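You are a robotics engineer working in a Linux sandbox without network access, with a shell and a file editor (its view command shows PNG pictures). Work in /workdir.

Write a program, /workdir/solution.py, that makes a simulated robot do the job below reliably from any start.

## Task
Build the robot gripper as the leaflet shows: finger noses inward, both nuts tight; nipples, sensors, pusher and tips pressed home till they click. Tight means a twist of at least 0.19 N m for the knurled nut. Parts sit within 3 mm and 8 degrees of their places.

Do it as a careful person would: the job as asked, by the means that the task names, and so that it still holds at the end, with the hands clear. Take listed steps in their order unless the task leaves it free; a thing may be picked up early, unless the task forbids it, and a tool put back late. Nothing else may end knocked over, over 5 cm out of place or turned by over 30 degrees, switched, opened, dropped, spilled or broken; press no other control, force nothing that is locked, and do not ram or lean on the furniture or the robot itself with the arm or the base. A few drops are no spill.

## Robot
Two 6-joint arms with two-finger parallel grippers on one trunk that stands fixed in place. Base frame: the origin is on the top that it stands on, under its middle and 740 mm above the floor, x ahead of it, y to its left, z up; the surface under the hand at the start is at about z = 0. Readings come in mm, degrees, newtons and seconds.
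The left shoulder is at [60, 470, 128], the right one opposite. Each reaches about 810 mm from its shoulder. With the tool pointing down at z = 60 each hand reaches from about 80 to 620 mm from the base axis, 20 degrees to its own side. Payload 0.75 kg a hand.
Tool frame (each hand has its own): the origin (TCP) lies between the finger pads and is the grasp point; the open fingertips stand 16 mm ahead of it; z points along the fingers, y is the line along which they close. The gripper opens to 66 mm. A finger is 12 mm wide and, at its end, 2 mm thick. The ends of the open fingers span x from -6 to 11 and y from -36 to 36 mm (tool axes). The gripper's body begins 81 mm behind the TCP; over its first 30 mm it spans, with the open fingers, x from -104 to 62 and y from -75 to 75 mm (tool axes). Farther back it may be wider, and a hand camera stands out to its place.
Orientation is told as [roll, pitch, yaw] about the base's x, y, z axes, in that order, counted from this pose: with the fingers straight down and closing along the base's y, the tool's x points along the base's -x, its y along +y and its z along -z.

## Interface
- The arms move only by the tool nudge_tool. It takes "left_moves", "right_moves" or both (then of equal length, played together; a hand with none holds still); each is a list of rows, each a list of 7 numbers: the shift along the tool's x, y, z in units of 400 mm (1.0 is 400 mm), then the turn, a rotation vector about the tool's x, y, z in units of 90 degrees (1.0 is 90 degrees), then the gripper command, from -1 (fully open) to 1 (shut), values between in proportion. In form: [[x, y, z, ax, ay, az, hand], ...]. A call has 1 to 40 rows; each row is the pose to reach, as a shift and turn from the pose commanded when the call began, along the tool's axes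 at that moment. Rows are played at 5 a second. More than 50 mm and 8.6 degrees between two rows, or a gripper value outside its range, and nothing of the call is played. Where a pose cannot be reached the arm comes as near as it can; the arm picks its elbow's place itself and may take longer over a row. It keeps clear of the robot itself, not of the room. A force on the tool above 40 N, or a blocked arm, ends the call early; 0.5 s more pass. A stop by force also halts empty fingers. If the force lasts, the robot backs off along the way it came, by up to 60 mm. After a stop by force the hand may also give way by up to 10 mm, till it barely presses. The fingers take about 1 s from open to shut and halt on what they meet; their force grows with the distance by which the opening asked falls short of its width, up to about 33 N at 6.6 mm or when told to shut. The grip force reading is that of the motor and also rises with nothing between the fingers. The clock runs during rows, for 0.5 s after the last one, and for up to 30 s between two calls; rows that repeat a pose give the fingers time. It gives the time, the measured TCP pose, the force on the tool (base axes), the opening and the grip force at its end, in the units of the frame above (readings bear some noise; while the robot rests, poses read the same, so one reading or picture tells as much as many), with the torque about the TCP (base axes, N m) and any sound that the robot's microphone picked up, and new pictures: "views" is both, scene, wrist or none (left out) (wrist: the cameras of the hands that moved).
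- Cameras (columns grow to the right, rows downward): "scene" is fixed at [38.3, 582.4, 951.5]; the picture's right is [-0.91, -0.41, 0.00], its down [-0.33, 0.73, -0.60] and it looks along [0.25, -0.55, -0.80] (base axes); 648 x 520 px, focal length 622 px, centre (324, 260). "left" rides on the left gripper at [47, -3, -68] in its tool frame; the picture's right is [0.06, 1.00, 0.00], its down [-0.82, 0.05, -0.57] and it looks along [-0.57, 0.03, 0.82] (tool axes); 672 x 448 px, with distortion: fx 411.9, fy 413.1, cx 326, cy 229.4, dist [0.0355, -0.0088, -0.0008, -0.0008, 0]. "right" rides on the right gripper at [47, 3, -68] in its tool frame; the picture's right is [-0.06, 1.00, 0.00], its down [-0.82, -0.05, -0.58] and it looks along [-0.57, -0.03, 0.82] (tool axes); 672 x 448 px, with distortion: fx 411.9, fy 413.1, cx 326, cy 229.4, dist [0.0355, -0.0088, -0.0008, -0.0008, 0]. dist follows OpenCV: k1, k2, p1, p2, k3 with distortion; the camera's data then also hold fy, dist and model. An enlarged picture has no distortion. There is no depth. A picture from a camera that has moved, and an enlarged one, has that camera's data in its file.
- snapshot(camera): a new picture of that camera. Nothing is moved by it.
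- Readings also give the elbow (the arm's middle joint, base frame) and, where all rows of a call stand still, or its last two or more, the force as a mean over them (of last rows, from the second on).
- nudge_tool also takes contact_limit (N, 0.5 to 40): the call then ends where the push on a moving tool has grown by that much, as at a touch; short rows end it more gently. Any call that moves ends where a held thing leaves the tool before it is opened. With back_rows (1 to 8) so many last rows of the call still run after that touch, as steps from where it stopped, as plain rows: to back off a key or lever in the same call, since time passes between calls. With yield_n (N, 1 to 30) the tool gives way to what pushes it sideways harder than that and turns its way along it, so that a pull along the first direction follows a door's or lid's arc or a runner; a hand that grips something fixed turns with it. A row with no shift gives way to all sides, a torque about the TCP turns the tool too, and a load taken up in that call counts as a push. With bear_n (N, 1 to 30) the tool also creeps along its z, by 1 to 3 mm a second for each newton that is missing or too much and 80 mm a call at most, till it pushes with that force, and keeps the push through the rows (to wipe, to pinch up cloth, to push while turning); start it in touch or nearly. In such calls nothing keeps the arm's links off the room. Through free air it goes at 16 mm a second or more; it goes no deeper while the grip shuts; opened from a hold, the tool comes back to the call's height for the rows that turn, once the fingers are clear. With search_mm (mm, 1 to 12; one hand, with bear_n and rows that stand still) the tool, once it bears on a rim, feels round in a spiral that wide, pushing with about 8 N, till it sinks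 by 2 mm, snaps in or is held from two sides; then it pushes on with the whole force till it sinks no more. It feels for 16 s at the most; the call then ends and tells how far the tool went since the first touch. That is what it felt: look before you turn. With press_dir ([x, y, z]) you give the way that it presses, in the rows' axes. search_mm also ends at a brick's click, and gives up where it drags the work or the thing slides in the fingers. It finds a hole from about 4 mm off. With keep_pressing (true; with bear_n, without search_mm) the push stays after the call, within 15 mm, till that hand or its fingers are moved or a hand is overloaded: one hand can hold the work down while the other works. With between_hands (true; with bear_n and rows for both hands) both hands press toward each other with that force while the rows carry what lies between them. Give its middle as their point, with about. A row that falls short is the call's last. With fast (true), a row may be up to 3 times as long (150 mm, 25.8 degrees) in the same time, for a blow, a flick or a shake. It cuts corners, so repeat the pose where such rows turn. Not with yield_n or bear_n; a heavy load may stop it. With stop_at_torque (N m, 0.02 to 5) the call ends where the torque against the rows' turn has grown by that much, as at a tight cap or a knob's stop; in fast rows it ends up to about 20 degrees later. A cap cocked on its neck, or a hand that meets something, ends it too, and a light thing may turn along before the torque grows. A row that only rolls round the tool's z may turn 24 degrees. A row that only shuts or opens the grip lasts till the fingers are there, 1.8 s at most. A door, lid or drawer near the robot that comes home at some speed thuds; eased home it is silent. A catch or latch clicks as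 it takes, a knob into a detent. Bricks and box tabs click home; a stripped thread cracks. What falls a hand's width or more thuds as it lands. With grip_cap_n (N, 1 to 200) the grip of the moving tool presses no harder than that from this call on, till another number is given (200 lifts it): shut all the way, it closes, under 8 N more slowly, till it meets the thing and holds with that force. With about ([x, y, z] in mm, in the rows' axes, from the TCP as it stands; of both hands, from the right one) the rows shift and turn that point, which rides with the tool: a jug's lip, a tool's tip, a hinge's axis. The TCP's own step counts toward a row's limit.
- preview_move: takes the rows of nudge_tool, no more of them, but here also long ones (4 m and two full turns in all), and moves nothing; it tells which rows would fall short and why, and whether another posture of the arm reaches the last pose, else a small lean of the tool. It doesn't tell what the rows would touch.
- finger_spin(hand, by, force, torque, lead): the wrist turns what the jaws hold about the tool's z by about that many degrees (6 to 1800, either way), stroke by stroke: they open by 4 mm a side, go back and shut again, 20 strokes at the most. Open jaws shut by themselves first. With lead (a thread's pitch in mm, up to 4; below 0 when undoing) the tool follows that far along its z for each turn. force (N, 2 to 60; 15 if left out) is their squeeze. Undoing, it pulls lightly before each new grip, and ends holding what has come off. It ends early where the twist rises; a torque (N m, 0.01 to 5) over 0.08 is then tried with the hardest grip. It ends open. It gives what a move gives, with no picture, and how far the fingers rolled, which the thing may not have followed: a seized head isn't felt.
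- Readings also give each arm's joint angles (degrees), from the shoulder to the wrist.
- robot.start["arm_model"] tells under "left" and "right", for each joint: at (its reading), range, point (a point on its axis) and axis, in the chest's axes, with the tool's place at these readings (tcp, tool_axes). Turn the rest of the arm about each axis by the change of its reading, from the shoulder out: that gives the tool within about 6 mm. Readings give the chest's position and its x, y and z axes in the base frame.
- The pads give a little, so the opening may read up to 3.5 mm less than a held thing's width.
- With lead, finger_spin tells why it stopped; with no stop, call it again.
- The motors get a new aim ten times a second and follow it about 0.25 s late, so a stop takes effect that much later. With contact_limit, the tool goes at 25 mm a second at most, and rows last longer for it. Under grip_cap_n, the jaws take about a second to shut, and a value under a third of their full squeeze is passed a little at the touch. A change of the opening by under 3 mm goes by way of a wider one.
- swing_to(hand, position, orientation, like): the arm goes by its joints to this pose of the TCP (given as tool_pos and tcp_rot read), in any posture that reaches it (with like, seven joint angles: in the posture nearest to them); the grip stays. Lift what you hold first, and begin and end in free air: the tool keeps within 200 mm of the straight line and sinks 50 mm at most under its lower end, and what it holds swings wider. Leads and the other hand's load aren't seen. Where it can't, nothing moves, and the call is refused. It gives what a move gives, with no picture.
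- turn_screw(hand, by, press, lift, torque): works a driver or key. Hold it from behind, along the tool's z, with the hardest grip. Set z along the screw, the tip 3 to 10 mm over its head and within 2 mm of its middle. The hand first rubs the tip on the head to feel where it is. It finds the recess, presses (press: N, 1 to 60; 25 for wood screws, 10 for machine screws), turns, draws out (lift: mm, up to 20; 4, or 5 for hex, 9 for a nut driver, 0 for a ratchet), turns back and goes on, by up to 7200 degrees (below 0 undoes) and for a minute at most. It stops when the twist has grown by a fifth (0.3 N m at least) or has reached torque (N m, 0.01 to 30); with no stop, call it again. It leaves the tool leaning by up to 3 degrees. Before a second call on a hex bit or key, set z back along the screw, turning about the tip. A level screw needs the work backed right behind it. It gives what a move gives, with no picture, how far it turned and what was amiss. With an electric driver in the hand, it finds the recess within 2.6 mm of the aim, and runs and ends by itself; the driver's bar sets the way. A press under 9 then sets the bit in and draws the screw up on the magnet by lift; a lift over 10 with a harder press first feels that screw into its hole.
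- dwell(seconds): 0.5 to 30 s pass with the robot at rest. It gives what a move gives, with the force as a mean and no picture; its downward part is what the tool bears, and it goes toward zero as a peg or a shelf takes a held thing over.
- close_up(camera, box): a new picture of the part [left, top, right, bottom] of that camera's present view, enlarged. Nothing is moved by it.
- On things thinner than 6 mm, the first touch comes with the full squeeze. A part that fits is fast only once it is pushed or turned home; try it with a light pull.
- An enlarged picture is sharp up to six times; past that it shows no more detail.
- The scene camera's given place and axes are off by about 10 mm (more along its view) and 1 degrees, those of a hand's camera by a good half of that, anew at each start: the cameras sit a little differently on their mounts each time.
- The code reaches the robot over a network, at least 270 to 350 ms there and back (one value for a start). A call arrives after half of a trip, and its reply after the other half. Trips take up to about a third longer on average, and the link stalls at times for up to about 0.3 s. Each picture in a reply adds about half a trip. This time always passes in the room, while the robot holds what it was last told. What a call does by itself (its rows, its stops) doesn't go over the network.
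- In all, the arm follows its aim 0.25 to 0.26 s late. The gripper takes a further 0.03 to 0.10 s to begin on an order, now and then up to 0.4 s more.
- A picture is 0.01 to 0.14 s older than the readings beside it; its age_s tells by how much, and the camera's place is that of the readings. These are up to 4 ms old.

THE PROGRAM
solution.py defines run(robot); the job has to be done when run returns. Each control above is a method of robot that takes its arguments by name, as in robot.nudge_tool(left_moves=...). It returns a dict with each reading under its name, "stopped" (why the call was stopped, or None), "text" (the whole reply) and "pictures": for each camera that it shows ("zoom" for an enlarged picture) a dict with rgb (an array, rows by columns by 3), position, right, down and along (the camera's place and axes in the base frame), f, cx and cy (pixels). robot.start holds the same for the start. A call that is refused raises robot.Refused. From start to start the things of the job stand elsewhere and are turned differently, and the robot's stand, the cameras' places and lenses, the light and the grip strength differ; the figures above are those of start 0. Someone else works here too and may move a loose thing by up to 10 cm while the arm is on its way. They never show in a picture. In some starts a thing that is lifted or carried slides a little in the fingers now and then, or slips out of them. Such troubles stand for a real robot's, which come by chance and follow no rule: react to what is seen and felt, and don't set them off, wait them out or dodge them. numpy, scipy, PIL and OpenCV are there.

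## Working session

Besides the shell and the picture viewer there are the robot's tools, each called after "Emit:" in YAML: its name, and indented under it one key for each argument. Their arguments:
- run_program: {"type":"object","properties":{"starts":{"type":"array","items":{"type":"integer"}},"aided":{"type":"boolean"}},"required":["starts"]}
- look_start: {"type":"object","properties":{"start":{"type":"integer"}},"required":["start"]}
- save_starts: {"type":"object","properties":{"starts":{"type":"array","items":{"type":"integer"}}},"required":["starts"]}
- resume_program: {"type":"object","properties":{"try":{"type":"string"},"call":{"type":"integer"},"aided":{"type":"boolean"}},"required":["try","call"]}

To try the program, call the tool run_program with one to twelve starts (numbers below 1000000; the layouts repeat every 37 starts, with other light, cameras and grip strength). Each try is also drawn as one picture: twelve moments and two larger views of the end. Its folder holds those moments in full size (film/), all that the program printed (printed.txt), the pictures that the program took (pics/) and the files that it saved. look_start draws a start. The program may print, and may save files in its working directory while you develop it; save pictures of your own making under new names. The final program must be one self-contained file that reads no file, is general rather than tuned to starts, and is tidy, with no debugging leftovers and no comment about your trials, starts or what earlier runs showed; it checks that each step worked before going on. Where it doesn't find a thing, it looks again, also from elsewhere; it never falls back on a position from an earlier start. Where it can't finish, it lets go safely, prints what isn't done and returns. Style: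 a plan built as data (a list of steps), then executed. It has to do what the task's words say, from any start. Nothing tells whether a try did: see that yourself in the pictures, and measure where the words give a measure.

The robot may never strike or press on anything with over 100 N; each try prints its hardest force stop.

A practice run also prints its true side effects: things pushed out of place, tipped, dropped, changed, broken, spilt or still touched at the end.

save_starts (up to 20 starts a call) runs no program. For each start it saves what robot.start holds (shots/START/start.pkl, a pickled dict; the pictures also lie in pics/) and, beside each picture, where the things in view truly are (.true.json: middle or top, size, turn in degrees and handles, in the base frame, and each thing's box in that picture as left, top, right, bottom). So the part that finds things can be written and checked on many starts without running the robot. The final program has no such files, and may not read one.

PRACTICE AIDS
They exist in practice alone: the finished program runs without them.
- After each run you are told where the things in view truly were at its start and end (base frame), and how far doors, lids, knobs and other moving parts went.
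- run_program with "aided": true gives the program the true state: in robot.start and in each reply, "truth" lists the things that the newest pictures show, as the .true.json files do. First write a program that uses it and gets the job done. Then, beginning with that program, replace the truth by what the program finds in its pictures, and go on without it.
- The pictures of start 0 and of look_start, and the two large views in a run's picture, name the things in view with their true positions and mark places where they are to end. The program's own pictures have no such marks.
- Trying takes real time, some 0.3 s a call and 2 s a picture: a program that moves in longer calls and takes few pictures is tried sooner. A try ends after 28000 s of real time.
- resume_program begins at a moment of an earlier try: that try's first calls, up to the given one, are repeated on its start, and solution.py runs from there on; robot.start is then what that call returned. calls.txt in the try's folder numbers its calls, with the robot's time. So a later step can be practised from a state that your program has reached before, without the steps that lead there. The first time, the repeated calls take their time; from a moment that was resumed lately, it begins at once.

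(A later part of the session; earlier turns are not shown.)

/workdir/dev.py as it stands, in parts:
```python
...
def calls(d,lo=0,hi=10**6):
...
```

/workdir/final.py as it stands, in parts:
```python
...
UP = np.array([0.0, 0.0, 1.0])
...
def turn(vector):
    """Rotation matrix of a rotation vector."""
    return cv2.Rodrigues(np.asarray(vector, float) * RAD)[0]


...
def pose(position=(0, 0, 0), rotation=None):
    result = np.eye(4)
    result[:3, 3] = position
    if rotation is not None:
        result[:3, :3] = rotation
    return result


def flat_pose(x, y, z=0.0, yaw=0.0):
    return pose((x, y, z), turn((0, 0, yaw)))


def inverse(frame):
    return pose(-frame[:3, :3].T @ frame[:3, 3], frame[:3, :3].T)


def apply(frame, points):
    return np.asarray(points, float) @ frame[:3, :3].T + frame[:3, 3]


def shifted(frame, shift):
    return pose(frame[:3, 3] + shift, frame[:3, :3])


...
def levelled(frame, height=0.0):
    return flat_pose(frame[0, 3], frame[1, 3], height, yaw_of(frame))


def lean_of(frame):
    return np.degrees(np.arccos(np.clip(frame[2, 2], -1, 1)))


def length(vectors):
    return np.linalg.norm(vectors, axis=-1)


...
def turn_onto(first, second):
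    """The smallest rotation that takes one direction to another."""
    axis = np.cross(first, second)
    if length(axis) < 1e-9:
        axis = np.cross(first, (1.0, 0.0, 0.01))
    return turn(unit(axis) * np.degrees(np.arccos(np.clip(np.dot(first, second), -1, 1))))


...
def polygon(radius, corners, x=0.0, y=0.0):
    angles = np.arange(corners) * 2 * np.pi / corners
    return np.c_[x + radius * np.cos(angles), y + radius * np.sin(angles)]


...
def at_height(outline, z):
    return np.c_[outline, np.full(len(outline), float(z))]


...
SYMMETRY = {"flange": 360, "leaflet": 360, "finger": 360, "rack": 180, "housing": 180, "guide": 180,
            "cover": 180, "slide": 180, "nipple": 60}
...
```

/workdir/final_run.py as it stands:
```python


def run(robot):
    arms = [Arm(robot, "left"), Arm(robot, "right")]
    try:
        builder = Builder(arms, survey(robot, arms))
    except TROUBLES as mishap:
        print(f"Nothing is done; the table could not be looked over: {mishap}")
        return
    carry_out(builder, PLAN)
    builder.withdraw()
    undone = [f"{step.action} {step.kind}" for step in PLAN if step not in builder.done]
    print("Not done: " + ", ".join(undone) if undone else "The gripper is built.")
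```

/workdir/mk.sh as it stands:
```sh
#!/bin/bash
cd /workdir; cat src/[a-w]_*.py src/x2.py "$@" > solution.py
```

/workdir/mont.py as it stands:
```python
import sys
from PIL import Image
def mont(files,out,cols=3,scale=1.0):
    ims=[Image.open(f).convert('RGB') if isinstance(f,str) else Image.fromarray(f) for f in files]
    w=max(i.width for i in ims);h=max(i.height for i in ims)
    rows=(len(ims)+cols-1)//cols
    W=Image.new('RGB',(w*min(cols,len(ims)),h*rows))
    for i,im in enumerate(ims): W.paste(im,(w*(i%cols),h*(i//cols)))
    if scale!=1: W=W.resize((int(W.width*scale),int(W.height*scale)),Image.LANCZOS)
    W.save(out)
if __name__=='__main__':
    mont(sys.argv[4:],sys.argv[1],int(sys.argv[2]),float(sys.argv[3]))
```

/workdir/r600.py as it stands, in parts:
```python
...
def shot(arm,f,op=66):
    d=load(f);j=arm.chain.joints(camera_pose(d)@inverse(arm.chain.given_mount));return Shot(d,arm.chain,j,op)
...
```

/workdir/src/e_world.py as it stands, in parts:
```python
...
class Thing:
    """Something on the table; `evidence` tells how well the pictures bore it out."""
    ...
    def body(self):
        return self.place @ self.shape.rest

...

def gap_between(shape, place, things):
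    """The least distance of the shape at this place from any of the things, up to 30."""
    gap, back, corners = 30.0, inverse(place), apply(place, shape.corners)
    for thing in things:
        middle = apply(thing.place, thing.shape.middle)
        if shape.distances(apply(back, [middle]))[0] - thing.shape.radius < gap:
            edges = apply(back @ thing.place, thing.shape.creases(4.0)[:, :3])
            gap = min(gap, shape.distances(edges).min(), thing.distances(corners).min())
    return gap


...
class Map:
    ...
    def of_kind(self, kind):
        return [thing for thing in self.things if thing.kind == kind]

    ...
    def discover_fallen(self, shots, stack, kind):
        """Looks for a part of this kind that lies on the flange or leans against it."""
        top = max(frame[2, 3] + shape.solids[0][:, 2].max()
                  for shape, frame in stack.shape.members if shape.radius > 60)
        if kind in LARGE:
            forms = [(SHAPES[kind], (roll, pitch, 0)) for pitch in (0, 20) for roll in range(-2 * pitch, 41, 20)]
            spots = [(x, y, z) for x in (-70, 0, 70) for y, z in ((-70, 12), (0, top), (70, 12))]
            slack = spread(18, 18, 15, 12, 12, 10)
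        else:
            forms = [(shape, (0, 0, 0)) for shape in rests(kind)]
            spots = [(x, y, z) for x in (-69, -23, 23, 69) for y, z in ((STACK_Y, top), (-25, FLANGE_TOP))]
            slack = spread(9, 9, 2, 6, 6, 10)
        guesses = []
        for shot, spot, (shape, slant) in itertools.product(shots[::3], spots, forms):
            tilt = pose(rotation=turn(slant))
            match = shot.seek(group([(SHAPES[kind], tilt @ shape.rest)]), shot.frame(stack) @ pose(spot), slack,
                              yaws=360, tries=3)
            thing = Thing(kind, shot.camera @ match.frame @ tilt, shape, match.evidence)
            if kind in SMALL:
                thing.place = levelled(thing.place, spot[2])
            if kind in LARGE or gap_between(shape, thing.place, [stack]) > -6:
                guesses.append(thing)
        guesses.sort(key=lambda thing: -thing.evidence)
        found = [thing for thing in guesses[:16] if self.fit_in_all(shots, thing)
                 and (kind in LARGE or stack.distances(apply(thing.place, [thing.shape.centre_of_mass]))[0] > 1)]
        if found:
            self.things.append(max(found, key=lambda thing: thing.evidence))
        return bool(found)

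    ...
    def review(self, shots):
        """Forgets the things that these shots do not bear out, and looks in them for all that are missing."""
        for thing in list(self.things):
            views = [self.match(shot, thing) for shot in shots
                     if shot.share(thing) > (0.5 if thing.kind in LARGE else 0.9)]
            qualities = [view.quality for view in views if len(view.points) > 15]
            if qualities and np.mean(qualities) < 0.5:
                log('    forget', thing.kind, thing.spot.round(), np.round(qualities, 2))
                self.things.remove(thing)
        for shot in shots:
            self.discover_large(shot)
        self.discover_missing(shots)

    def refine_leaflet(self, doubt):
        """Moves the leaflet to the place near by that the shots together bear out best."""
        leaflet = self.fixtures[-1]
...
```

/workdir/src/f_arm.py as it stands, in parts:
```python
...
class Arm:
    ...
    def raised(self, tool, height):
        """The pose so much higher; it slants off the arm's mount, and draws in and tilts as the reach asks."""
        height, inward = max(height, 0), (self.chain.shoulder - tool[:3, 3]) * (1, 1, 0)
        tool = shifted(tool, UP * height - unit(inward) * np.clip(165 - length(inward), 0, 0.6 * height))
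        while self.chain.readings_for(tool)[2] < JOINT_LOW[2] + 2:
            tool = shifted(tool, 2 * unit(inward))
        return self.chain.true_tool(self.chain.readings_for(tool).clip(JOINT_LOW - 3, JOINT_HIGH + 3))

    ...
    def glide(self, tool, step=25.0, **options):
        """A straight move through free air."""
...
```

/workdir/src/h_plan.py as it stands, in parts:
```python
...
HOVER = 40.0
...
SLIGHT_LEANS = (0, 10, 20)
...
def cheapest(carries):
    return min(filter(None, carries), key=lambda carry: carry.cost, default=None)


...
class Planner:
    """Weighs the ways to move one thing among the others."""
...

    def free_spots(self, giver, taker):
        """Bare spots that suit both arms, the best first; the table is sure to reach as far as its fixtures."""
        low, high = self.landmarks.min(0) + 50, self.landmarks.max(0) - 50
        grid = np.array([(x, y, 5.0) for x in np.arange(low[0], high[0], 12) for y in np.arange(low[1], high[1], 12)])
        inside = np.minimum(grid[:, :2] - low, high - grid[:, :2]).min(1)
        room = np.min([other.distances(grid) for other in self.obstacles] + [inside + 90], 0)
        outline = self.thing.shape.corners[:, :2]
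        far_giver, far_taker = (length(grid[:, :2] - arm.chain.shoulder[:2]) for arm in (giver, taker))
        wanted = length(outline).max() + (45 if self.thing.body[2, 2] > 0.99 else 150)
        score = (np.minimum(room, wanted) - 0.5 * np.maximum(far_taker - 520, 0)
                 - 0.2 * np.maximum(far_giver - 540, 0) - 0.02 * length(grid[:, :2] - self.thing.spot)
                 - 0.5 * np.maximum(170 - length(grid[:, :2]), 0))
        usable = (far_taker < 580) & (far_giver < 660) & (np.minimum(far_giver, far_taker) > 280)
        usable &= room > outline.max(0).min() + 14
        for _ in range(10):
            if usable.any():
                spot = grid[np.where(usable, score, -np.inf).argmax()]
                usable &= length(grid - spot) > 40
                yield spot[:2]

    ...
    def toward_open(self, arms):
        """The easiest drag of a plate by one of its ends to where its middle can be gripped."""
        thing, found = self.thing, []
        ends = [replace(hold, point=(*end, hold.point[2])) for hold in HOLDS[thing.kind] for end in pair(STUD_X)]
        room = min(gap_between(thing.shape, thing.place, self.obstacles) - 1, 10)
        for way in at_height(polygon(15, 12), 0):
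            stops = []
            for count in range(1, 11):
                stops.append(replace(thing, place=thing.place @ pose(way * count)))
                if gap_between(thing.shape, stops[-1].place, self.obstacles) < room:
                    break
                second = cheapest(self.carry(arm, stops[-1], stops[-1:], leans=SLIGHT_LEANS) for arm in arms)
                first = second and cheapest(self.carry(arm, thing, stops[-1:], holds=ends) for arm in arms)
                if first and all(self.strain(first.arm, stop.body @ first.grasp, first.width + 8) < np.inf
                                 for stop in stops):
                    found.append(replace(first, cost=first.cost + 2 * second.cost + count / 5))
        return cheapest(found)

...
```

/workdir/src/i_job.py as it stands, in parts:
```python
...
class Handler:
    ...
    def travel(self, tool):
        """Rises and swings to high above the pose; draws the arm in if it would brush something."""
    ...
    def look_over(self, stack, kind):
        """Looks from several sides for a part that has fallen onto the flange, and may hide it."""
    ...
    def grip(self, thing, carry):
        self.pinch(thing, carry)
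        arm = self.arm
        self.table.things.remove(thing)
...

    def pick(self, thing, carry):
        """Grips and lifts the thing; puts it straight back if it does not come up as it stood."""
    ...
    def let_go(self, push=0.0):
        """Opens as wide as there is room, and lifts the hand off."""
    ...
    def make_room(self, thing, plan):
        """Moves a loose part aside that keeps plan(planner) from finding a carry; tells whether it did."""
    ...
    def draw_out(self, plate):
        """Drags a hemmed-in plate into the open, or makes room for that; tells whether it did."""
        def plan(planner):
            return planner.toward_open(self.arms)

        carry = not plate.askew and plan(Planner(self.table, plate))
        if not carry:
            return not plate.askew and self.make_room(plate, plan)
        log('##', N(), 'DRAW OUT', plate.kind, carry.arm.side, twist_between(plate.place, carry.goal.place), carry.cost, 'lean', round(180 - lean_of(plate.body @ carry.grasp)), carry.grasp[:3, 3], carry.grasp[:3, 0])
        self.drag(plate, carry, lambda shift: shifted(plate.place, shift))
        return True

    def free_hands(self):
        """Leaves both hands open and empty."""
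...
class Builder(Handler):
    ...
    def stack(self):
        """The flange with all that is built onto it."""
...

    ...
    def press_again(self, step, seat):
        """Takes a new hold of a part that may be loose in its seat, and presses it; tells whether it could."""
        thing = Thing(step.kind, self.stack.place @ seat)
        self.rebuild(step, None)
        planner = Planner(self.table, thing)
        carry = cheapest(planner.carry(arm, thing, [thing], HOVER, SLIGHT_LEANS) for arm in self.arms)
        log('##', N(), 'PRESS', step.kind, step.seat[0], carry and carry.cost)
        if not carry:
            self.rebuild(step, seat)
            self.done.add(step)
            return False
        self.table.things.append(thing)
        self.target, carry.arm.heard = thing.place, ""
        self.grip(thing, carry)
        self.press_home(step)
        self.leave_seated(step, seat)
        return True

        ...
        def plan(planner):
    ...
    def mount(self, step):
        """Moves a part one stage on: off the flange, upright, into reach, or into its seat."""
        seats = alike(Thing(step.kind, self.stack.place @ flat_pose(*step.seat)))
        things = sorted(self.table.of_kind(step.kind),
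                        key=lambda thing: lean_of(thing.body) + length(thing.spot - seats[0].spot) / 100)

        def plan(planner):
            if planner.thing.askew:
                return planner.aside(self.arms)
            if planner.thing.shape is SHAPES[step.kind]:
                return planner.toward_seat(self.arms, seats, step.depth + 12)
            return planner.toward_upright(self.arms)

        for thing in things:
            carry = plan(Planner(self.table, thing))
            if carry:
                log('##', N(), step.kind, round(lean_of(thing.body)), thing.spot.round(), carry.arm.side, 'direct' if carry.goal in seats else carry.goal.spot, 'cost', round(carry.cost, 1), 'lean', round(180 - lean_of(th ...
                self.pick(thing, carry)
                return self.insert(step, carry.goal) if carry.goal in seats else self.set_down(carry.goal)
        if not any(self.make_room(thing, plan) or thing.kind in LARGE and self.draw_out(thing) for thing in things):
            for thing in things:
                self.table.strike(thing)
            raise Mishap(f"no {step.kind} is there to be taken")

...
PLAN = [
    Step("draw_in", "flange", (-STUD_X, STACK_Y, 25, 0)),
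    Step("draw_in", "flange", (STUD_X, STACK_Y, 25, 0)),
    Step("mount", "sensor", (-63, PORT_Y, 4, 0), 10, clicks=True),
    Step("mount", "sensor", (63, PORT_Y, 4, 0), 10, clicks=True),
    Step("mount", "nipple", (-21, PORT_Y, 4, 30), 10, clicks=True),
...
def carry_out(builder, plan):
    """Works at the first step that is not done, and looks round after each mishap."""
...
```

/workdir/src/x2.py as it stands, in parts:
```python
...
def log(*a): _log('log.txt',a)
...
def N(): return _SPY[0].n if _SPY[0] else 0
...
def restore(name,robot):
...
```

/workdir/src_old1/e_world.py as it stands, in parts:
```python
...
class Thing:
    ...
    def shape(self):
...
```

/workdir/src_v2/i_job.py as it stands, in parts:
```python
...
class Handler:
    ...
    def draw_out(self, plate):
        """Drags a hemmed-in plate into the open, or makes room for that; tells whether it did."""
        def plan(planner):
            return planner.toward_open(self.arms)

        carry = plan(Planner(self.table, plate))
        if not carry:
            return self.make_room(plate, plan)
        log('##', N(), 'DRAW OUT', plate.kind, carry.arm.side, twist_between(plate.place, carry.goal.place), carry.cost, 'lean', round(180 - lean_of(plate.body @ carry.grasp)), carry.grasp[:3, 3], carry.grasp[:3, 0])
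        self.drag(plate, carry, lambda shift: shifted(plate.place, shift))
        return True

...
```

View /tmp/b.png

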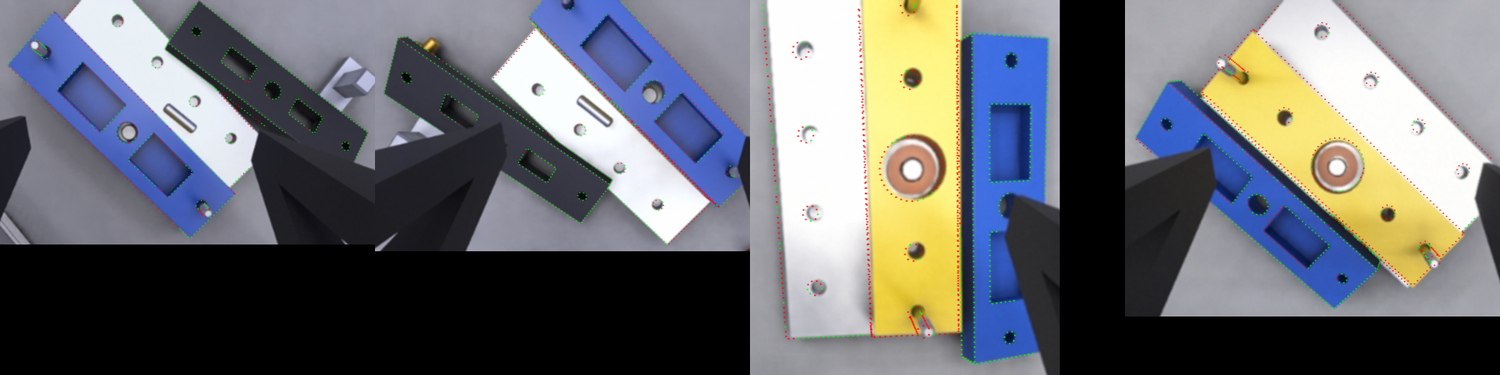

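```bash
cd /workdir && python3 - <<'E'
def sub(f,a,b):
    s=open(f).read(); assert s.count(a)==1,(f,a,s.count(a)); open(f,'w').write(s.replace(a,b))
W,P,J='src/e_world.py','src/h_plan.py','src/i_job.py'
sub(W,'''        guesses = []
        for shot, spot, (shape, slant)''','''        for shot in shots:
            match = self.match(shot, stack)
            if match.quality > 0.6:
                shot.camera = stack.place @ inverse(match.frame)
        guesses = []
        for shot, spot, (shape, slant)''')
sub(W,'''            self.things.append(max(found, key=lambda thing: thing.evidence))
''','''            self.things.append(unrolled(max(found, key=lambda thing: thing.evidence)))
''')
sub(W,'''def gap_between(''','''def unrolled(thing):
    """The thing without its roll about its own axis, if it is round enough for that not to matter."""
    if SYMMETRY.get(thing.kind, 0) > 60:
        return thing
    level, centre = levelled(thing.place), thing.shape.centre_of_mass
    rotation = turn_onto((level @ thing.shape.rest)[:3, 2], thing.body[:3, 2]) @ level[:3, :3]
    return replace(thing, place=pose(apply(thing.place, centre), rotation) @ pose(-centre))


def gap_between(''')
sub(P,'''    def free_spots(self''','''    def grip(self, arms, thing):
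        """The easiest way to take hold of the thing where it is, or None."""
        return cheapest(self.carry(arm, thing, [thing], leans=SLIGHT_LEANS) for arm in arms)

    def free_spots(self''')
sub(P,'''        thing, found = self.thing, []
        ends =''','''        thing, flat, found = self.thing, levelled(self.thing.place), []
        if self.grip(arms, thing) or apply(thing.place, thing.shape.corners)[:, 2].min() > 5:
            return None
        ends =''')
sub(P,'for way in at_height(polygon(15, 12), 0):','for way in at_height(polygon(15, 12), 0) @ flat[:3, :3].T:')
sub(P,'place=thing.place @ pose(way * count)))','place=shifted(thing.place, way * count)))')
sub(P,'second = cheapest(self.carry(arm, stops[-1], stops[-1:], leans=SLIGHT_LEANS) for arm in arms)','second = self.grip(arms, replace(thing, place=shifted(flat, way * count)))')
sub(J,'''        carry = not plate.askew and plan(Planner(self.table, plate))
        if not carry:
            return not plate.askew and self.make_room(plate, plan)
''','''        carry = plan(Planner(self.table, plate))
        if not carry:
            return self.make_room(plate, plan)
''')
sub(J,'lambda shift: shifted(plate.place, shift))','lambda shift: levelled(shifted(plate.place, shift)))')
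sub(J,'''        planner = Planner(self.table, thing)
        carry = cheapest(planner.carry(arm, thing, [thing], HOVER, SLIGHT_LEANS) for arm in self.arms)
''','''        carry = Planner(self.table, thing).grip(self.arms, thing)
''')
sub(J,'''        things = sorted(self.table.of_kind(step.kind),
                        key=lambda thing: lean_of(thing.body) + length(thing.spot - seats[0].spot) / 100)
''','''        things = sorted(self.table.of_kind(step.kind), key=lambda thing: (
            not thing.askew, lean_of(thing.body) + length(thing.spot - seats[0].spot) / 100))
''')
E
cat > t.py <<'E'
def run(robot):
    name,i=('077_start92/o84',4) if robot.start['clock']<350 else ('077_start54/o231',11)
    b=restore(f'/workdir/runs/{name}.pkl',robot)
    for a in b.arms: a.glare=0
    b.table.index={c:np.arange(18)+18*k for k,c in enumerate(b.table.chains)}
    global begin
    old=begin
    def begin(b,step,n):
        old(b,step,n)
        if N()>50 or i==4 and n>1: raise KeyboardInterrupt
    try:
        b.look_over(b.stack,PLAN[i].kind);carry_out(b,[PLAN[i]]);log('DONE',PLAN[i] in b.done)
    except KeyboardInterrupt: log('STOPPED')
    except Exception: log('CRASH',traceback.format_exc()[-900:])
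E
./mk.sh t.py; python3 fin.py; sed -i '/^    print(\[(round(c\*12)/d' tf.py
python3 tf.py /tmp/a.png 77:99:ring 44:83:nipple 58:82:pin 81:84:nipple 92:84:nipple 94:82:pin 96:83:nipple 54:111:ring > /tmp/o1 2>&1 & python3 tf.py /tmp/b.png 54:231:guide 54:111:ring > /tmp/o2 2>&1; wait; cat /tmp/o1 /tmp/o2
```

```text
lines 2419 unused []
undefined set()
long []
numpy/_core/fromnumeric.py:3860: RuntimeWarning: Mean of empty slice.
  return _methods._mean(a, axis=axis, dtype=dtype,
numpy/_core/_methods.py:144: RuntimeWarning: invalid value encountered in scalar divide
  ret = ret.dtype.type(ret / rcount)
== 77:99:ring True 5
[ 20.35 -20.76  18.07] 13.1 1 1 3.3
aside 6.0
== 44:83:nipple True 7
[21.88  7.64 22.09] 14.7 1 91 4.2
aside 8.1
== 58:82:pin True 3
[-21.12 -13.25  18.25] 14.2 0 90 2.8
aside 3.9
== 81:84:nipple True 5
[ 17.12 -26.79  21.84] 14.4 2 92 3.3
aside 7.1
== 92:84:nipple True 7
[ 8.37 -1.63 22.72] 15.3 0 90 3.1
aside 7.6
== 94:82:pin True 4
[42.09 -5.34 18.39] 14.4 1 91 2.9
aside 4.0
== 96:83:nipple True 6
[23.63 -9.94 22.89] 15.4 0 90 4.5
aside 6.8
== 54:111:ring True 3
[-21.77  17.69  18.51] 13.5 2 2 3.6
aside 5.2
== 54:231:guide True 39
[21.69 73.37 13.46] 6.8 18 18 9.2
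aside None
open (10.1, array([-30.01,  49.28,  16.45,   0.  ,   0.  ,   0.  ]))
== 54:111:ring True 3
[-21.77  17.69  18.51] 13.5 2 2 3.6
aside 5.2
```

```bash
cd /workdir && python3 - <<'E'
from dev import *
for d,n in (('077_start92',84),('077_start54',231)):
    c=calls(d,n,n)[0];print(d,c[1],c[3]['clock'],[l.strip() for l in open(f'runs/{d}/calls.txt') if abs(float(l.split()[1])-c[3]['clock'])<1.5])
E
```

```text
077_start92 nudge_tool 193.9 ['83 192.9 s swing_to', '84 193.9 s nudge_tool']
077_start54 nudge_tool 502.2 ['230 501.2 s swing_to', '231 502.2 s nudge_tool']
```

Emit:
resume_program:
  try: "077_start92"
  call: 84
  aided: true

```text
start 92: the program ran to its end; ended at 218 s after 13 calls; force stops 0; side effects: none; picture: runs/078_start92/film.png
truly, at the start (base frame, mm): gripper flange middle [303.0, -1.0, 37.0], turned -93.0 degrees; dowel pin middle [613.0, -380.0, 15.0], turned -152.0 degrees; dowel pin middle [189.0, -151.0, 15.0], turned 9.0 degrees; orange cushion ring middle [122.0, -71.0, 5.0], turned -88.0 degrees; yellow housing middle [488.0, 393.0, 12.0], turned -139.0 degrees; piston middle [248.0, -427.0, 24.0], turned 80.0 degrees; blue guide plate middle [351.0, 208.0, 7.0], turned -64.0 degrees; jaw slide middle [202.0, 119.0, 18.0], turned -140.0 degrees; jaw slide middle [414.0, -233.0, 18.0], turned -2.0 degrees; black cover plate middle [470.0, 154.0, 5.0], turned 96.0 degrees; gripper finger middle [628.0, -315.0, 24.0], turned 159.0 degrees; gripper finger middle [472.0, -136.0, 24.0], turned 140.0 degrees; brass hose nipple middle [387.0, -110.0, 17.0], turned 53.0 degrees; brass hose nipple middle [327.0, -404.0, 17.0], turned -4.0 degrees; green sensor middle [549.0, -281.0, 18.0], turned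 -99.0 degrees; green sensor middle [395.0, 74.0, 18.0], turned 44.0 degrees
truly, at the end (base frame, mm): gripper flange middle [303.0, -1.0, 37.0], turned -93.0 degrees; dowel pin middle [613.0, -380.0, 15.0], turned -152.0 degrees; dowel pin middle [189.0, -151.0, 15.0], turned 9.0 degrees; orange cushion ring middle [122.0, -71.0, 5.0], turned -88.0 degrees; yellow housing middle [488.0, 393.0, 12.0], turned -139.0 degrees; piston middle [248.0, -427.0, 24.0], turned 80.0 degrees; blue guide plate middle [351.0, 208.0, 7.0], turned -64.0 degrees; jaw slide middle [202.0, 119.0, 18.0], turned -140.0 degrees; jaw slide middle [414.0, -233.0, 18.0], turned -2.0 degrees; black cover plate middle [470.0, 154.0, 5.0], turned 96.0 degrees; gripper finger middle [628.0, -315.0, 24.0], turned 159.0 degrees; gripper finger middle [472.0, -136.0, 24.0], turned 140.0 degrees; brass hose nipple middle [301.0, -9.0, 23.0], turned -32.0 degrees; brass hose nipple middle [327.0, -404.0, 17.0], turned -4.0 degrees; green sensor middle [549.0, -281.0, 18.0], turned -99.0 degrees; green sensor middle [395.0, 74.0, 18.0], turned 44.0 degrees
```

Emit:
resume_program:
  try: "077_start54"
  call: 231
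  aided: true

```text
start 54: the program ran to its end; ended at 527 s after 13 calls; force stops 0; side effects: none; picture: runs/079_start54/film.png
truly, at the start (base frame, mm): gripper flange middle [277.0, 15.0, 37.0], turned 50.0 degrees; dowel pin middle [421.0, 5.0, 15.0], turned 68.0 degrees; dowel pin middle [469.0, -182.0, 15.0], turned 26.0 degrees; orange cushion ring middle [481.0, 17.0, 5.0], turned -5.0 degrees; yellow housing middle [134.0, 213.0, 12.0], turned -145.0 degrees; piston middle [296.0, -347.0, 24.0], turned 166.0 degrees; blue guide plate middle [331.0, 288.0, 7.0], turned -112.0 degrees; jaw slide middle [419.0, 86.0, 18.0], turned -80.0 degrees; jaw slide middle [168.0, -189.0, 18.0], turned -146.0 degrees; black cover plate middle [519.0, 302.0, 5.0], turned -155.0 degrees; gripper finger middle [523.0, -325.0, 24.0], turned -175.0 degrees; gripper finger middle [396.0, -232.0, 24.0], turned 87.0 degrees; brass hose nipple middle [358.0, -179.0, 17.0], turned -51.0 degrees; brass hose nipple middle [225.0, -311.0, 17.0], turned -41.0 degrees; green sensor middle [213.0, -236.0, 18.0], turned 162.0 degrees; green sensor middle [408.0, -82.0, 18.0], turned -123.0 degrees
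truly, at the end (base frame, mm): gripper flange middle [276.0, 15.0, 37.0], turned 50.0 degrees; dowel pin middle [447.0, -17.0, 4.0], turned 40.0 degrees; orange cushion ring middle [260.0, 29.0, 19.0], turned 171.0 degrees; yellow housing middle [421.0, -70.0, 12.0], turned -159.0 degrees; piston middle [296.0, -347.0, 24.0], turned 166.0 degrees; blue guide plate middle [220.0, 81.0, 7.0], turned -122.0 degrees; jaw slide middle [433.0, 91.0, 18.0], turned -29.0 degrees; jaw slide middle [168.0, -189.0, 18.0], turned -146.0 degrees; black cover plate middle [519.0, 302.0, 5.0], turned -155.0 degrees; gripper finger middle [523.0, -325.0, 24.0], turned -175.0 degrees; gripper finger middle [396.0, -232.0, 24.0], turned 87.0 degrees; brass hose nipple middle [358.0, -179.0, 17.0], turned -51.0 degrees; brass hose nipple middle [225.0, -311.0, 17.0], turned -41.0 degrees; green sensor middle [213.0, -236.0, 18.0], turned 162.0 degrees; green sensor middle [409.0, -145.0, 7.0], turned -87.0 degrees; knurled nut middle [587.0, -354.0, 9.0], turned 27.0 degrees
```

```bash
cd /workdir && for s in 92 54; do d=$(ls -d runs/*_start$s | tail -1); echo "#### $d"; grep -E "##|seen|looked|!!|CRASH|DONE|FAILED|STOPPED|LOOSE|HEARD|TRUE|shut|dragged|TRUTH odd|Error" $d/log.txt | sed 's/array//g' | cut -c1-160; done
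```

```text
#### runs/078_start92
87 TRUTH odd pin [ 613. -380. 15.] yaw -152.0 tilt 0
87 TRUTH odd piston [ 248. -427. 24.] yaw 80.0 tilt 0
87 TRUTH odd finger [ 628. -315. 24.] yaw 159.0 tilt 0
87 TRUTH odd nipple [301. -9. 23.] yaw -32.0 tilt 90
87 TRUTH odd nipple [ 327. -404. 17.] yaw -4.0 tilt 0
87 TRUTH odd sensor [ 549. -281. 18.] yaw -99.0 tilt 0
97 looked over 6 [] [('nipple', ([ 333.3, -402.5, 16.5]), 0, 0, 3.8), ('nipple', ([304.3, -8.4, 22.7]), 0, 90, 4.2)]
STOPPED
#### runs/079_start54
234 TRUTH odd housing [421. -70. 12.] yaw -159.0 tilt 0
234 TRUTH odd guide [220. 81. 7.] yaw -122.0 tilt 180
234 TRUTH odd slide [433. 91. 18.] yaw -29.0 tilt 0
234 TRUTH odd sensor [ 409. -145. 7.] yaw -87.0 tilt 90
236 TRUTH odd pin [447. -17. 4.] yaw 40.0 tilt 90
244 looked over 6 [] [('guide', ([218.6, 79.6, 6.7]), 0, 0, 5.1)]
STOPPED
```

```bash
cd /workdir && cat > t.py <<'E'
def run(robot):
    b=restore('/workdir/runs/077_start92/o84.pkl',robot)
    for a in b.arms: a.glare=0
    b.table.index={c:np.arange(18)+18*k for k,c in enumerate(b.table.chains)}
    try:
        b.look_over(b.stack,'nipple');b.mount(PLAN[4])
    except Exception: log('CRASH',traceback.format_exc()[-500:])
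    try:
        b.free_hands()
        g=b.table.of_kind('guide')[0]
        goals=[Thing('guide',b.stack.place@pose((-30,66,11),turn((-17,0,0)))@flat_pose(0,0,0,y)) for y in (0,180)]+[Thing('guide',b.stack.place@pose((-30,-66,11),turn((17,0,0)))@flat_pose(0,0,0,y)) for y in (0,180)]
        c=Planner(b.table,g).carry(b.arms[0],g,goals);b.pick(g,c);a=b.arm;T=c.goal.body@inverse(a.held)
        b.travel(T);a.glide(a.raised(T,30));a.glide(shifted(T,UP*2),10);b.let_go()
        b.look_over(b.stack,'guide')
        grip=Planner.grip;Planner.grip=lambda s,arms,t:None if t.askew else grip(s,arms,t);Planner.aside=lambda s,arms:None
        b.mount(PLAN[11]);log('DONE',[(t.spot,t.askew) for t in b.table.of_kind('guide')])
    except Exception: log('CRASH',traceback.format_exc()[-500:])
E
./mk.sh t.py
```

```text
(no output)
```

Emit:
resume_program:
  try: "077_start92"
  call: 84
  aided: true

```text
start 92: the program ran to its end; ended at 352 s after 66 calls; force stops 0; side effects: none; picture: runs/080_start92/film.png
truly, at the start (base frame, mm): gripper flange middle [303.0, -1.0, 37.0], turned -93.0 degrees; dowel pin middle [613.0, -380.0, 15.0], turned -152.0 degrees; dowel pin middle [189.0, -151.0, 15.0], turned 9.0 degrees; orange cushion ring middle [122.0, -71.0, 5.0], turned -88.0 degrees; yellow housing middle [488.0, 393.0, 12.0], turned -139.0 degrees; piston middle [248.0, -427.0, 24.0], turned 80.0 degrees; blue guide plate middle [351.0, 208.0, 7.0], turned -64.0 degrees; jaw slide middle [202.0, 119.0, 18.0], turned -140.0 degrees; jaw slide middle [414.0, -233.0, 18.0], turned -2.0 degrees; black cover plate middle [470.0, 154.0, 5.0], turned 96.0 degrees; gripper finger middle [628.0, -315.0, 24.0], turned 159.0 degrees; gripper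 finger middle [472.0, -136.0, 24.0], turned 140.0 degrees; brass hose nipple middle [387.0, -110.0, 17.0], turned 53.0 degrees; brass hose nipple middle [327.0, -404.0, 17.0], turned -4.0 degrees; green sensor middle [549.0, -281.0, 18.0], turned -99.0 degrees; green sensor middle [395.0, 74.0, 18.0], turned 44.0 degrees
truly, at the end (base frame, mm): gripper flange middle [303.0, -1.0, 37.0], turned -93.0 degrees; dowel pin middle [613.0, -380.0, 15.0], turned -152.0 degrees; dowel pin middle [189.0, -151.0, 15.0], turned 9.0 degrees; yellow housing middle [488.0, 393.0, 12.0], turned -139.0 degrees; piston middle [248.0, -427.0, 24.0], turned 80.0 degrees; blue guide plate middle [194.0, -34.0, 7.0], turned -93.0 degrees; jaw slide middle [414.0, -233.0, 18.0], turned -2.0 degrees; black cover plate middle [470.0, 154.0, 5.0], turned 96.0 degrees; gripper finger middle [628.0, -315.0, 24.0], turned 159.0 degrees; gripper finger middle [472.0, -136.0, 24.0], turned 140.0 degrees; brass hose nipple middle [440.0, -415.0, 8.0], turned -90.0 degrees; brass hose nipple middle [327.0, -404.0, 17.0], turned -4.0 degrees; green sensor middle [549.0, -281.0, 18.0], turned -99.0 degrees; green sensor middle [395.0, 74.0, 18.0], turned 44.0 degrees; knurled nut middle [143.0, -345.0, 9.0], turned -166.0 degrees; knurled nut middle [496.0, -52.0, 9.0], turned -66.0 degrees
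```

```bash
cd /workdir && for s in 92; do d=$(ls -d runs/*_start$s | tail -1); echo "#### $d"; grep -E "##|seen|held|looked|!!|CRASH|DONE|FAILED|STOPPED|LOOSE|HEARD|TRUE|shut|dragged|TRUTH odd (nipple|guide|flange)|Error" $d/log.txt | sed 's/array//g' | cut -c1-560; done
```

```text
#### runs/080_start92
87 TRUTH odd nipple [301. -9. 23.] yaw -32.0 tilt 90
87 TRUTH odd nipple [ 327. -404. 17.] yaw -4.0 tilt 0
97 looked over 6 [] [('nipple', ([ 333.3, -402.5, 16.5]), 0, 0, 3.8), ('nipple', ([304.3, -8.4, 22.7]), 0, 90, 4.1)]
## 97 nipple 90 [304. -9.] right [ 446. -420.] cost 7.6 lean 0 joints [62. 40. 67. -0. 73. 4.] [ 7. 18. 107. -0. 54. 7.]
99 seen nipple 0.61 0.52 245 [ 1.33 1.02 0.47 -0.35 -0.42 -0.12]
102 r shut miss [-0.5 0.9 -1.6] [ 0. -0.1 0.2] F [1.7, 2.3, 3.9] open 15.6
103 held 0.6 259 [-0.37 0.15 0.02 0.25 0.82 -0.1 ]
106 held 0.63 260 [ 0.11 -0.05 -0.02 0.05 -0.03 -0.1 ]
111 TRUTH odd nipple [ 440. -415. 8.] yaw -90.0 tilt 90
111 seen nipple 0.56 0.49 248 [ 3.44 6.87 -0.28 -0.01 -0.01 0.59]
115 seen guide 0.97 0.96 360 [-1.45 0.45 0.03 0.03 0.07 0.19]
118 l shut miss [ 0.3 0.5 -0.8] [-0.2 0.2 0.1] F [-1.2, 0.7, 4.5] open 45.6
119 held 0.89 494 [-0.32 0. -0.3 0.12 0.02 0.07]
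126 TRUTH odd guide [235. 30. 15.] yaw -93.0 tilt 20
140 looked over 6 [] [('guide', ([237.9, 30.1, 14.4]), 20, 20, 8.6)]
## 140 DRAW OUT guide right [ 64.93 -35.19 13.09 0. 0. 0. ] 6.552168549336467 lean 20 [71.5 -0. 19.5] [ 1. -0. 0.]
142 seen guide 0.96 0.93 565 [-2.19 -0.02 1.9 0.35 0.45 0.04]
146 r shut miss [ 0.4 -0.6 -0.5] [0.2 0.2 0.1] F [0.3, 0.6, 4.3] open 45.6
147 r dragged miss [0.5 1.6 0.9] [ 0.7 -0.1 -0.3] F [2.4, 8.4, -1.7] open 45.6
150 TRUTH odd guide [194. -34. 7.] yaw -93.0 tilt 0
150 seen guide 0.94 0.92 733 [ 0.96 -2.66 1.25 -0.07 0.71 -0.02]
DONE [(([197.04, -31.74]), False)]
```

```bash
cd /workdir && python3 fin.py && cp final.py solution.py && cp final.py final_v3.py && rm -rf src_v3 && cp -r src src_v3 && python3 -c "import solution; print(len(solution.PLAN))" && grep -n -E "open\(|pickle|truth|log\(|workdir" solution.py; diff final_v2.py solution.py | grep -E '^[<>]' | cut -c1-130 | sed -n '75,215p'
```

```text
lines 2419 unused []
undefined set()
long []
25
846:        logs = np.log((self.colours(mask) + 8) / (self.grey + 8))
848:        expected = np.minimum(logs[:, [hue.argmax()]] + hue.max() - hue, np.log(263 / (self.grey + 8)))
1714:    def toward_open(self, arms):
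1973:            return planner.toward_open(self.arms)
<             rise = max(thing.place[2, 3] + 1.0 - clearance(tool), 0)
>             rise = max(margin - clearance(tool), 0)
>     def grip(self, arms, thing):
>         """The easiest way to take hold of the thing where it is, or None."""
>         return cheapest(self.carry(arm, thing, [thing], leans=SLIGHT_LEANS) for arm in arms)
> 
<         """The easiest carry to a bare spot."""
<         return cheapest(self.carry(arm, self.thing, alike(stop)) for arm in arms
<                         for spot in list(self.free_spots(arm, arm))[:3] for stop in self.turned(spot, self.thing.shape))
>         """The easiest carry to a bare spot; a plate that lies askew may be gripped off its middle."""
>         thing, holds = self.thing, HOLDS[self.thing.kind]
>         if thing.askew and thing.kind in LARGE:
>             holds = [replace(hold, point=(x, 0, hold.point[2]), cost=abs(x) / 4)
>                      for x in sorted(range(-36, 37, 6), key=abs) for hold in holds]
>         return cheapest(self.carry(arm, thing, alike(stop), holds=holds) for arm in arms
>                         for spot in list(self.free_spots(arm, arm))[:3] for stop in self.turned(spot, thing.shape))
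<         thing, found = self.thing, []
>         thing, flat, found = self.thing, levelled(self.thing.place), []
>         if self.grip(arms, thing) or apply(thing.place, thing.shape.corners)[:, 2].min() > 5:
>             return None
<         for way in at_height(polygon(15, 12), 0):
>         for way in at_height(polygon(15, 12), 0) @ flat[:3, :3].T:
<                 stops.append(replace(thing, place=thing.place @ pose(way * count)))
>                 stops.append(replace(thing, place=shifted(thing.place, way * count)))
<                 second = cheapest(self.carry(arm, stops[-1], stops[-1:], leans=SLIGHT_LEANS) for arm in arms)
>                 second = self.grip(arms, replace(thing, place=shifted(flat, way * count)))
>     def look_from(self, arm, tool):
>         self.use(arm)
>         arm.asked = WIDEST
>         self.travel(tool)
>         return arm.look()
> 
<             shots = []
<             for arm, tool in views[first:first + 4]:
<                 self.use(arm)
<                 arm.asked = WIDEST
<                 self.travel(tool)
<                 shots.append(arm.look())
<             self.table.review(shots)
>             self.table.review([self.look_from(*view) for view in views[first:first + 4]])
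>     def look_over(self, stack, kind):
>         """Looks from several sides for a part that has fallen onto the flange, and may hide it."""
>         shots, hidden = [], self.table.missing(["flange"])
>         arms = sorted(self.arms, key=lambda arm: length(stack.spot - arm.chain.shoulder[:2]))
>         for arm, lean, yaw in itertools.product(arms, (-25, -5, 10), range(0, 360, 45)):
>             tool = pose(UP * TRAVEL_HEIGHT, tool_rotation(yaw, lean))
>             eye, ahead = apply(tool @ arm.chain.mount, [(0, 0, 0), (0, -0.22, 1)])
>             tool[:2, 3] = stack.spot - (eye + (ahead - eye) * (40 - eye[2]) / (ahead - eye)[2])[:2]
>             if len(shots) < 6 and arm.margin(tool) > 2 and not arm.crowding(tool) and self.room_at(tool) > 20:
>                 shots.append(self.look_from(arm, tool))
>         self.table.things += [stack] * len(hidden)
>         if not self.table.discover_fallen(shots, stack, kind) and hidden:
>             self.table.things.remove(stack)
> 
<         thing.place = levelled(shot.camera @ match.frame, thing.place[2, 3])
>         seen = shot.camera @ match.frame
>         thing.place = seen if thing.askew else levelled(seen, thing.place[2, 3])
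<     def come_down(self, tool):
<         """Lowers the open hand to the pose, and does so anew if it ends too far off."""
>     def come_down(self, tool, side=UP):
>         """Lowers the open hand to the pose from that side, and does so anew if it ends too far off."""
<             if attempt:
<                 arm.glide(arm.raised(tool, 25))
<             arm.glide(shifted(tool, UP * 6), 12)
>             if attempt or side[2] < 0.99:
>                 arm.glide(arm.raised(shifted(tool, 25 * (side - UP)), 25))
>             arm.glide(shifted(tool, side * 6), 12)
<         self.come_down(thing.body @ carry.grasp)
>         self.come_down(thing.body @ carry.grasp, thing.place[:3, 2])
<         self.drag(plate, carry, lambda shift: shifted(plate.place, shift))
>         self.drag(plate, carry, lambda shift: levelled(shifted(plate.place, shift)))
>         stacks = self.table.of_kind("flange")
>         stacks = self.table.of_kind("flange") or stacks
>         if stacks and kind in HOLDS and self.table.missing([kind]):
>             self.look_over(stacks[0], kind)
<         self.done, self.turned = set(), Counter()
>         self.done, self.turned, self.pressed = set(), Counter(), Counter()
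<         """Takes a new hold of a part that stands loose in its seat, and presses it home."""
>         """Takes a new hold of a part that may be loose in its seat, and presses it; tells whether it could."""
<         self.table.things.append(thing)
<         planner = Planner(self.table, thing)
<         carry = cheapest(planner.carry(arm, thing, [thing], HOVER, SLIGHT_LEANS) for arm in self.arms)
>         carry = Planner(self.table, thing).grip(self.arms, thing)
<             raise Mishap(f"the {step.kind} cannot be reached")
<         carry.arm.heard = ""
>             self.rebuild(step, seat)
>             self.done.add(step)
>             return False
>         self.table.things.append(thing)
>         self.target, carry.arm.heard = thing.place, ""
>         return True
> 
>     @property
>     def all_latched(self):
>         """Whether, by the sounds so far, no part that was built in has come loose."""
>         return sum(arm.latched for arm in self.arms) >= sum(step.clicks for step in self.done)
> 
>     def secure(self):
>         """If some part was heard to come loose, presses one after the other till it has clicked again."""
>         for step in sorted(self.done, key=lambda step: (step.seat[2], step.seat[0])):
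>             if self.all_latched:
>                 self.pressed.clear()
>             elif step.clicks and self.pressed[step] < 2:
>                 self.pressed[step] += self.press_again(step, flat_pose(*step.seat))
> 
>     def check_clicks(self, step):
>         if self.all_latched:
>             self.done.add(step)
<         """Moves a part one stage on: upright, into reach, or into its seat."""
>         """Moves a part one stage on: off the flange, upright, into reach, or into its seat."""
<         things = sorted(self.table.of_kind(step.kind),
<                         key=lambda thing: lean_of(thing.body) + length(thing.spot - seats[0].spot) / 100)
>         things = sorted(self.table.of_kind(step.kind), key=lambda thing: (
>             not thing.askew, lean_of(thing.body) + length(thing.spot - seats[0].spot) / 100))
>             if planner.thing.askew:
>                 return planner.aside(self.arms)
>     Step("check_clicks", "flange", (0, 0, 0, 0)),
>             builder.secure()
```

```bash
cd /workdir && cmp solution.py final_v3.py && echo same && python3 -c "import solution; print('ok')" && wc -l solution.py
```

```text
same
ok
2418 solution.py
```

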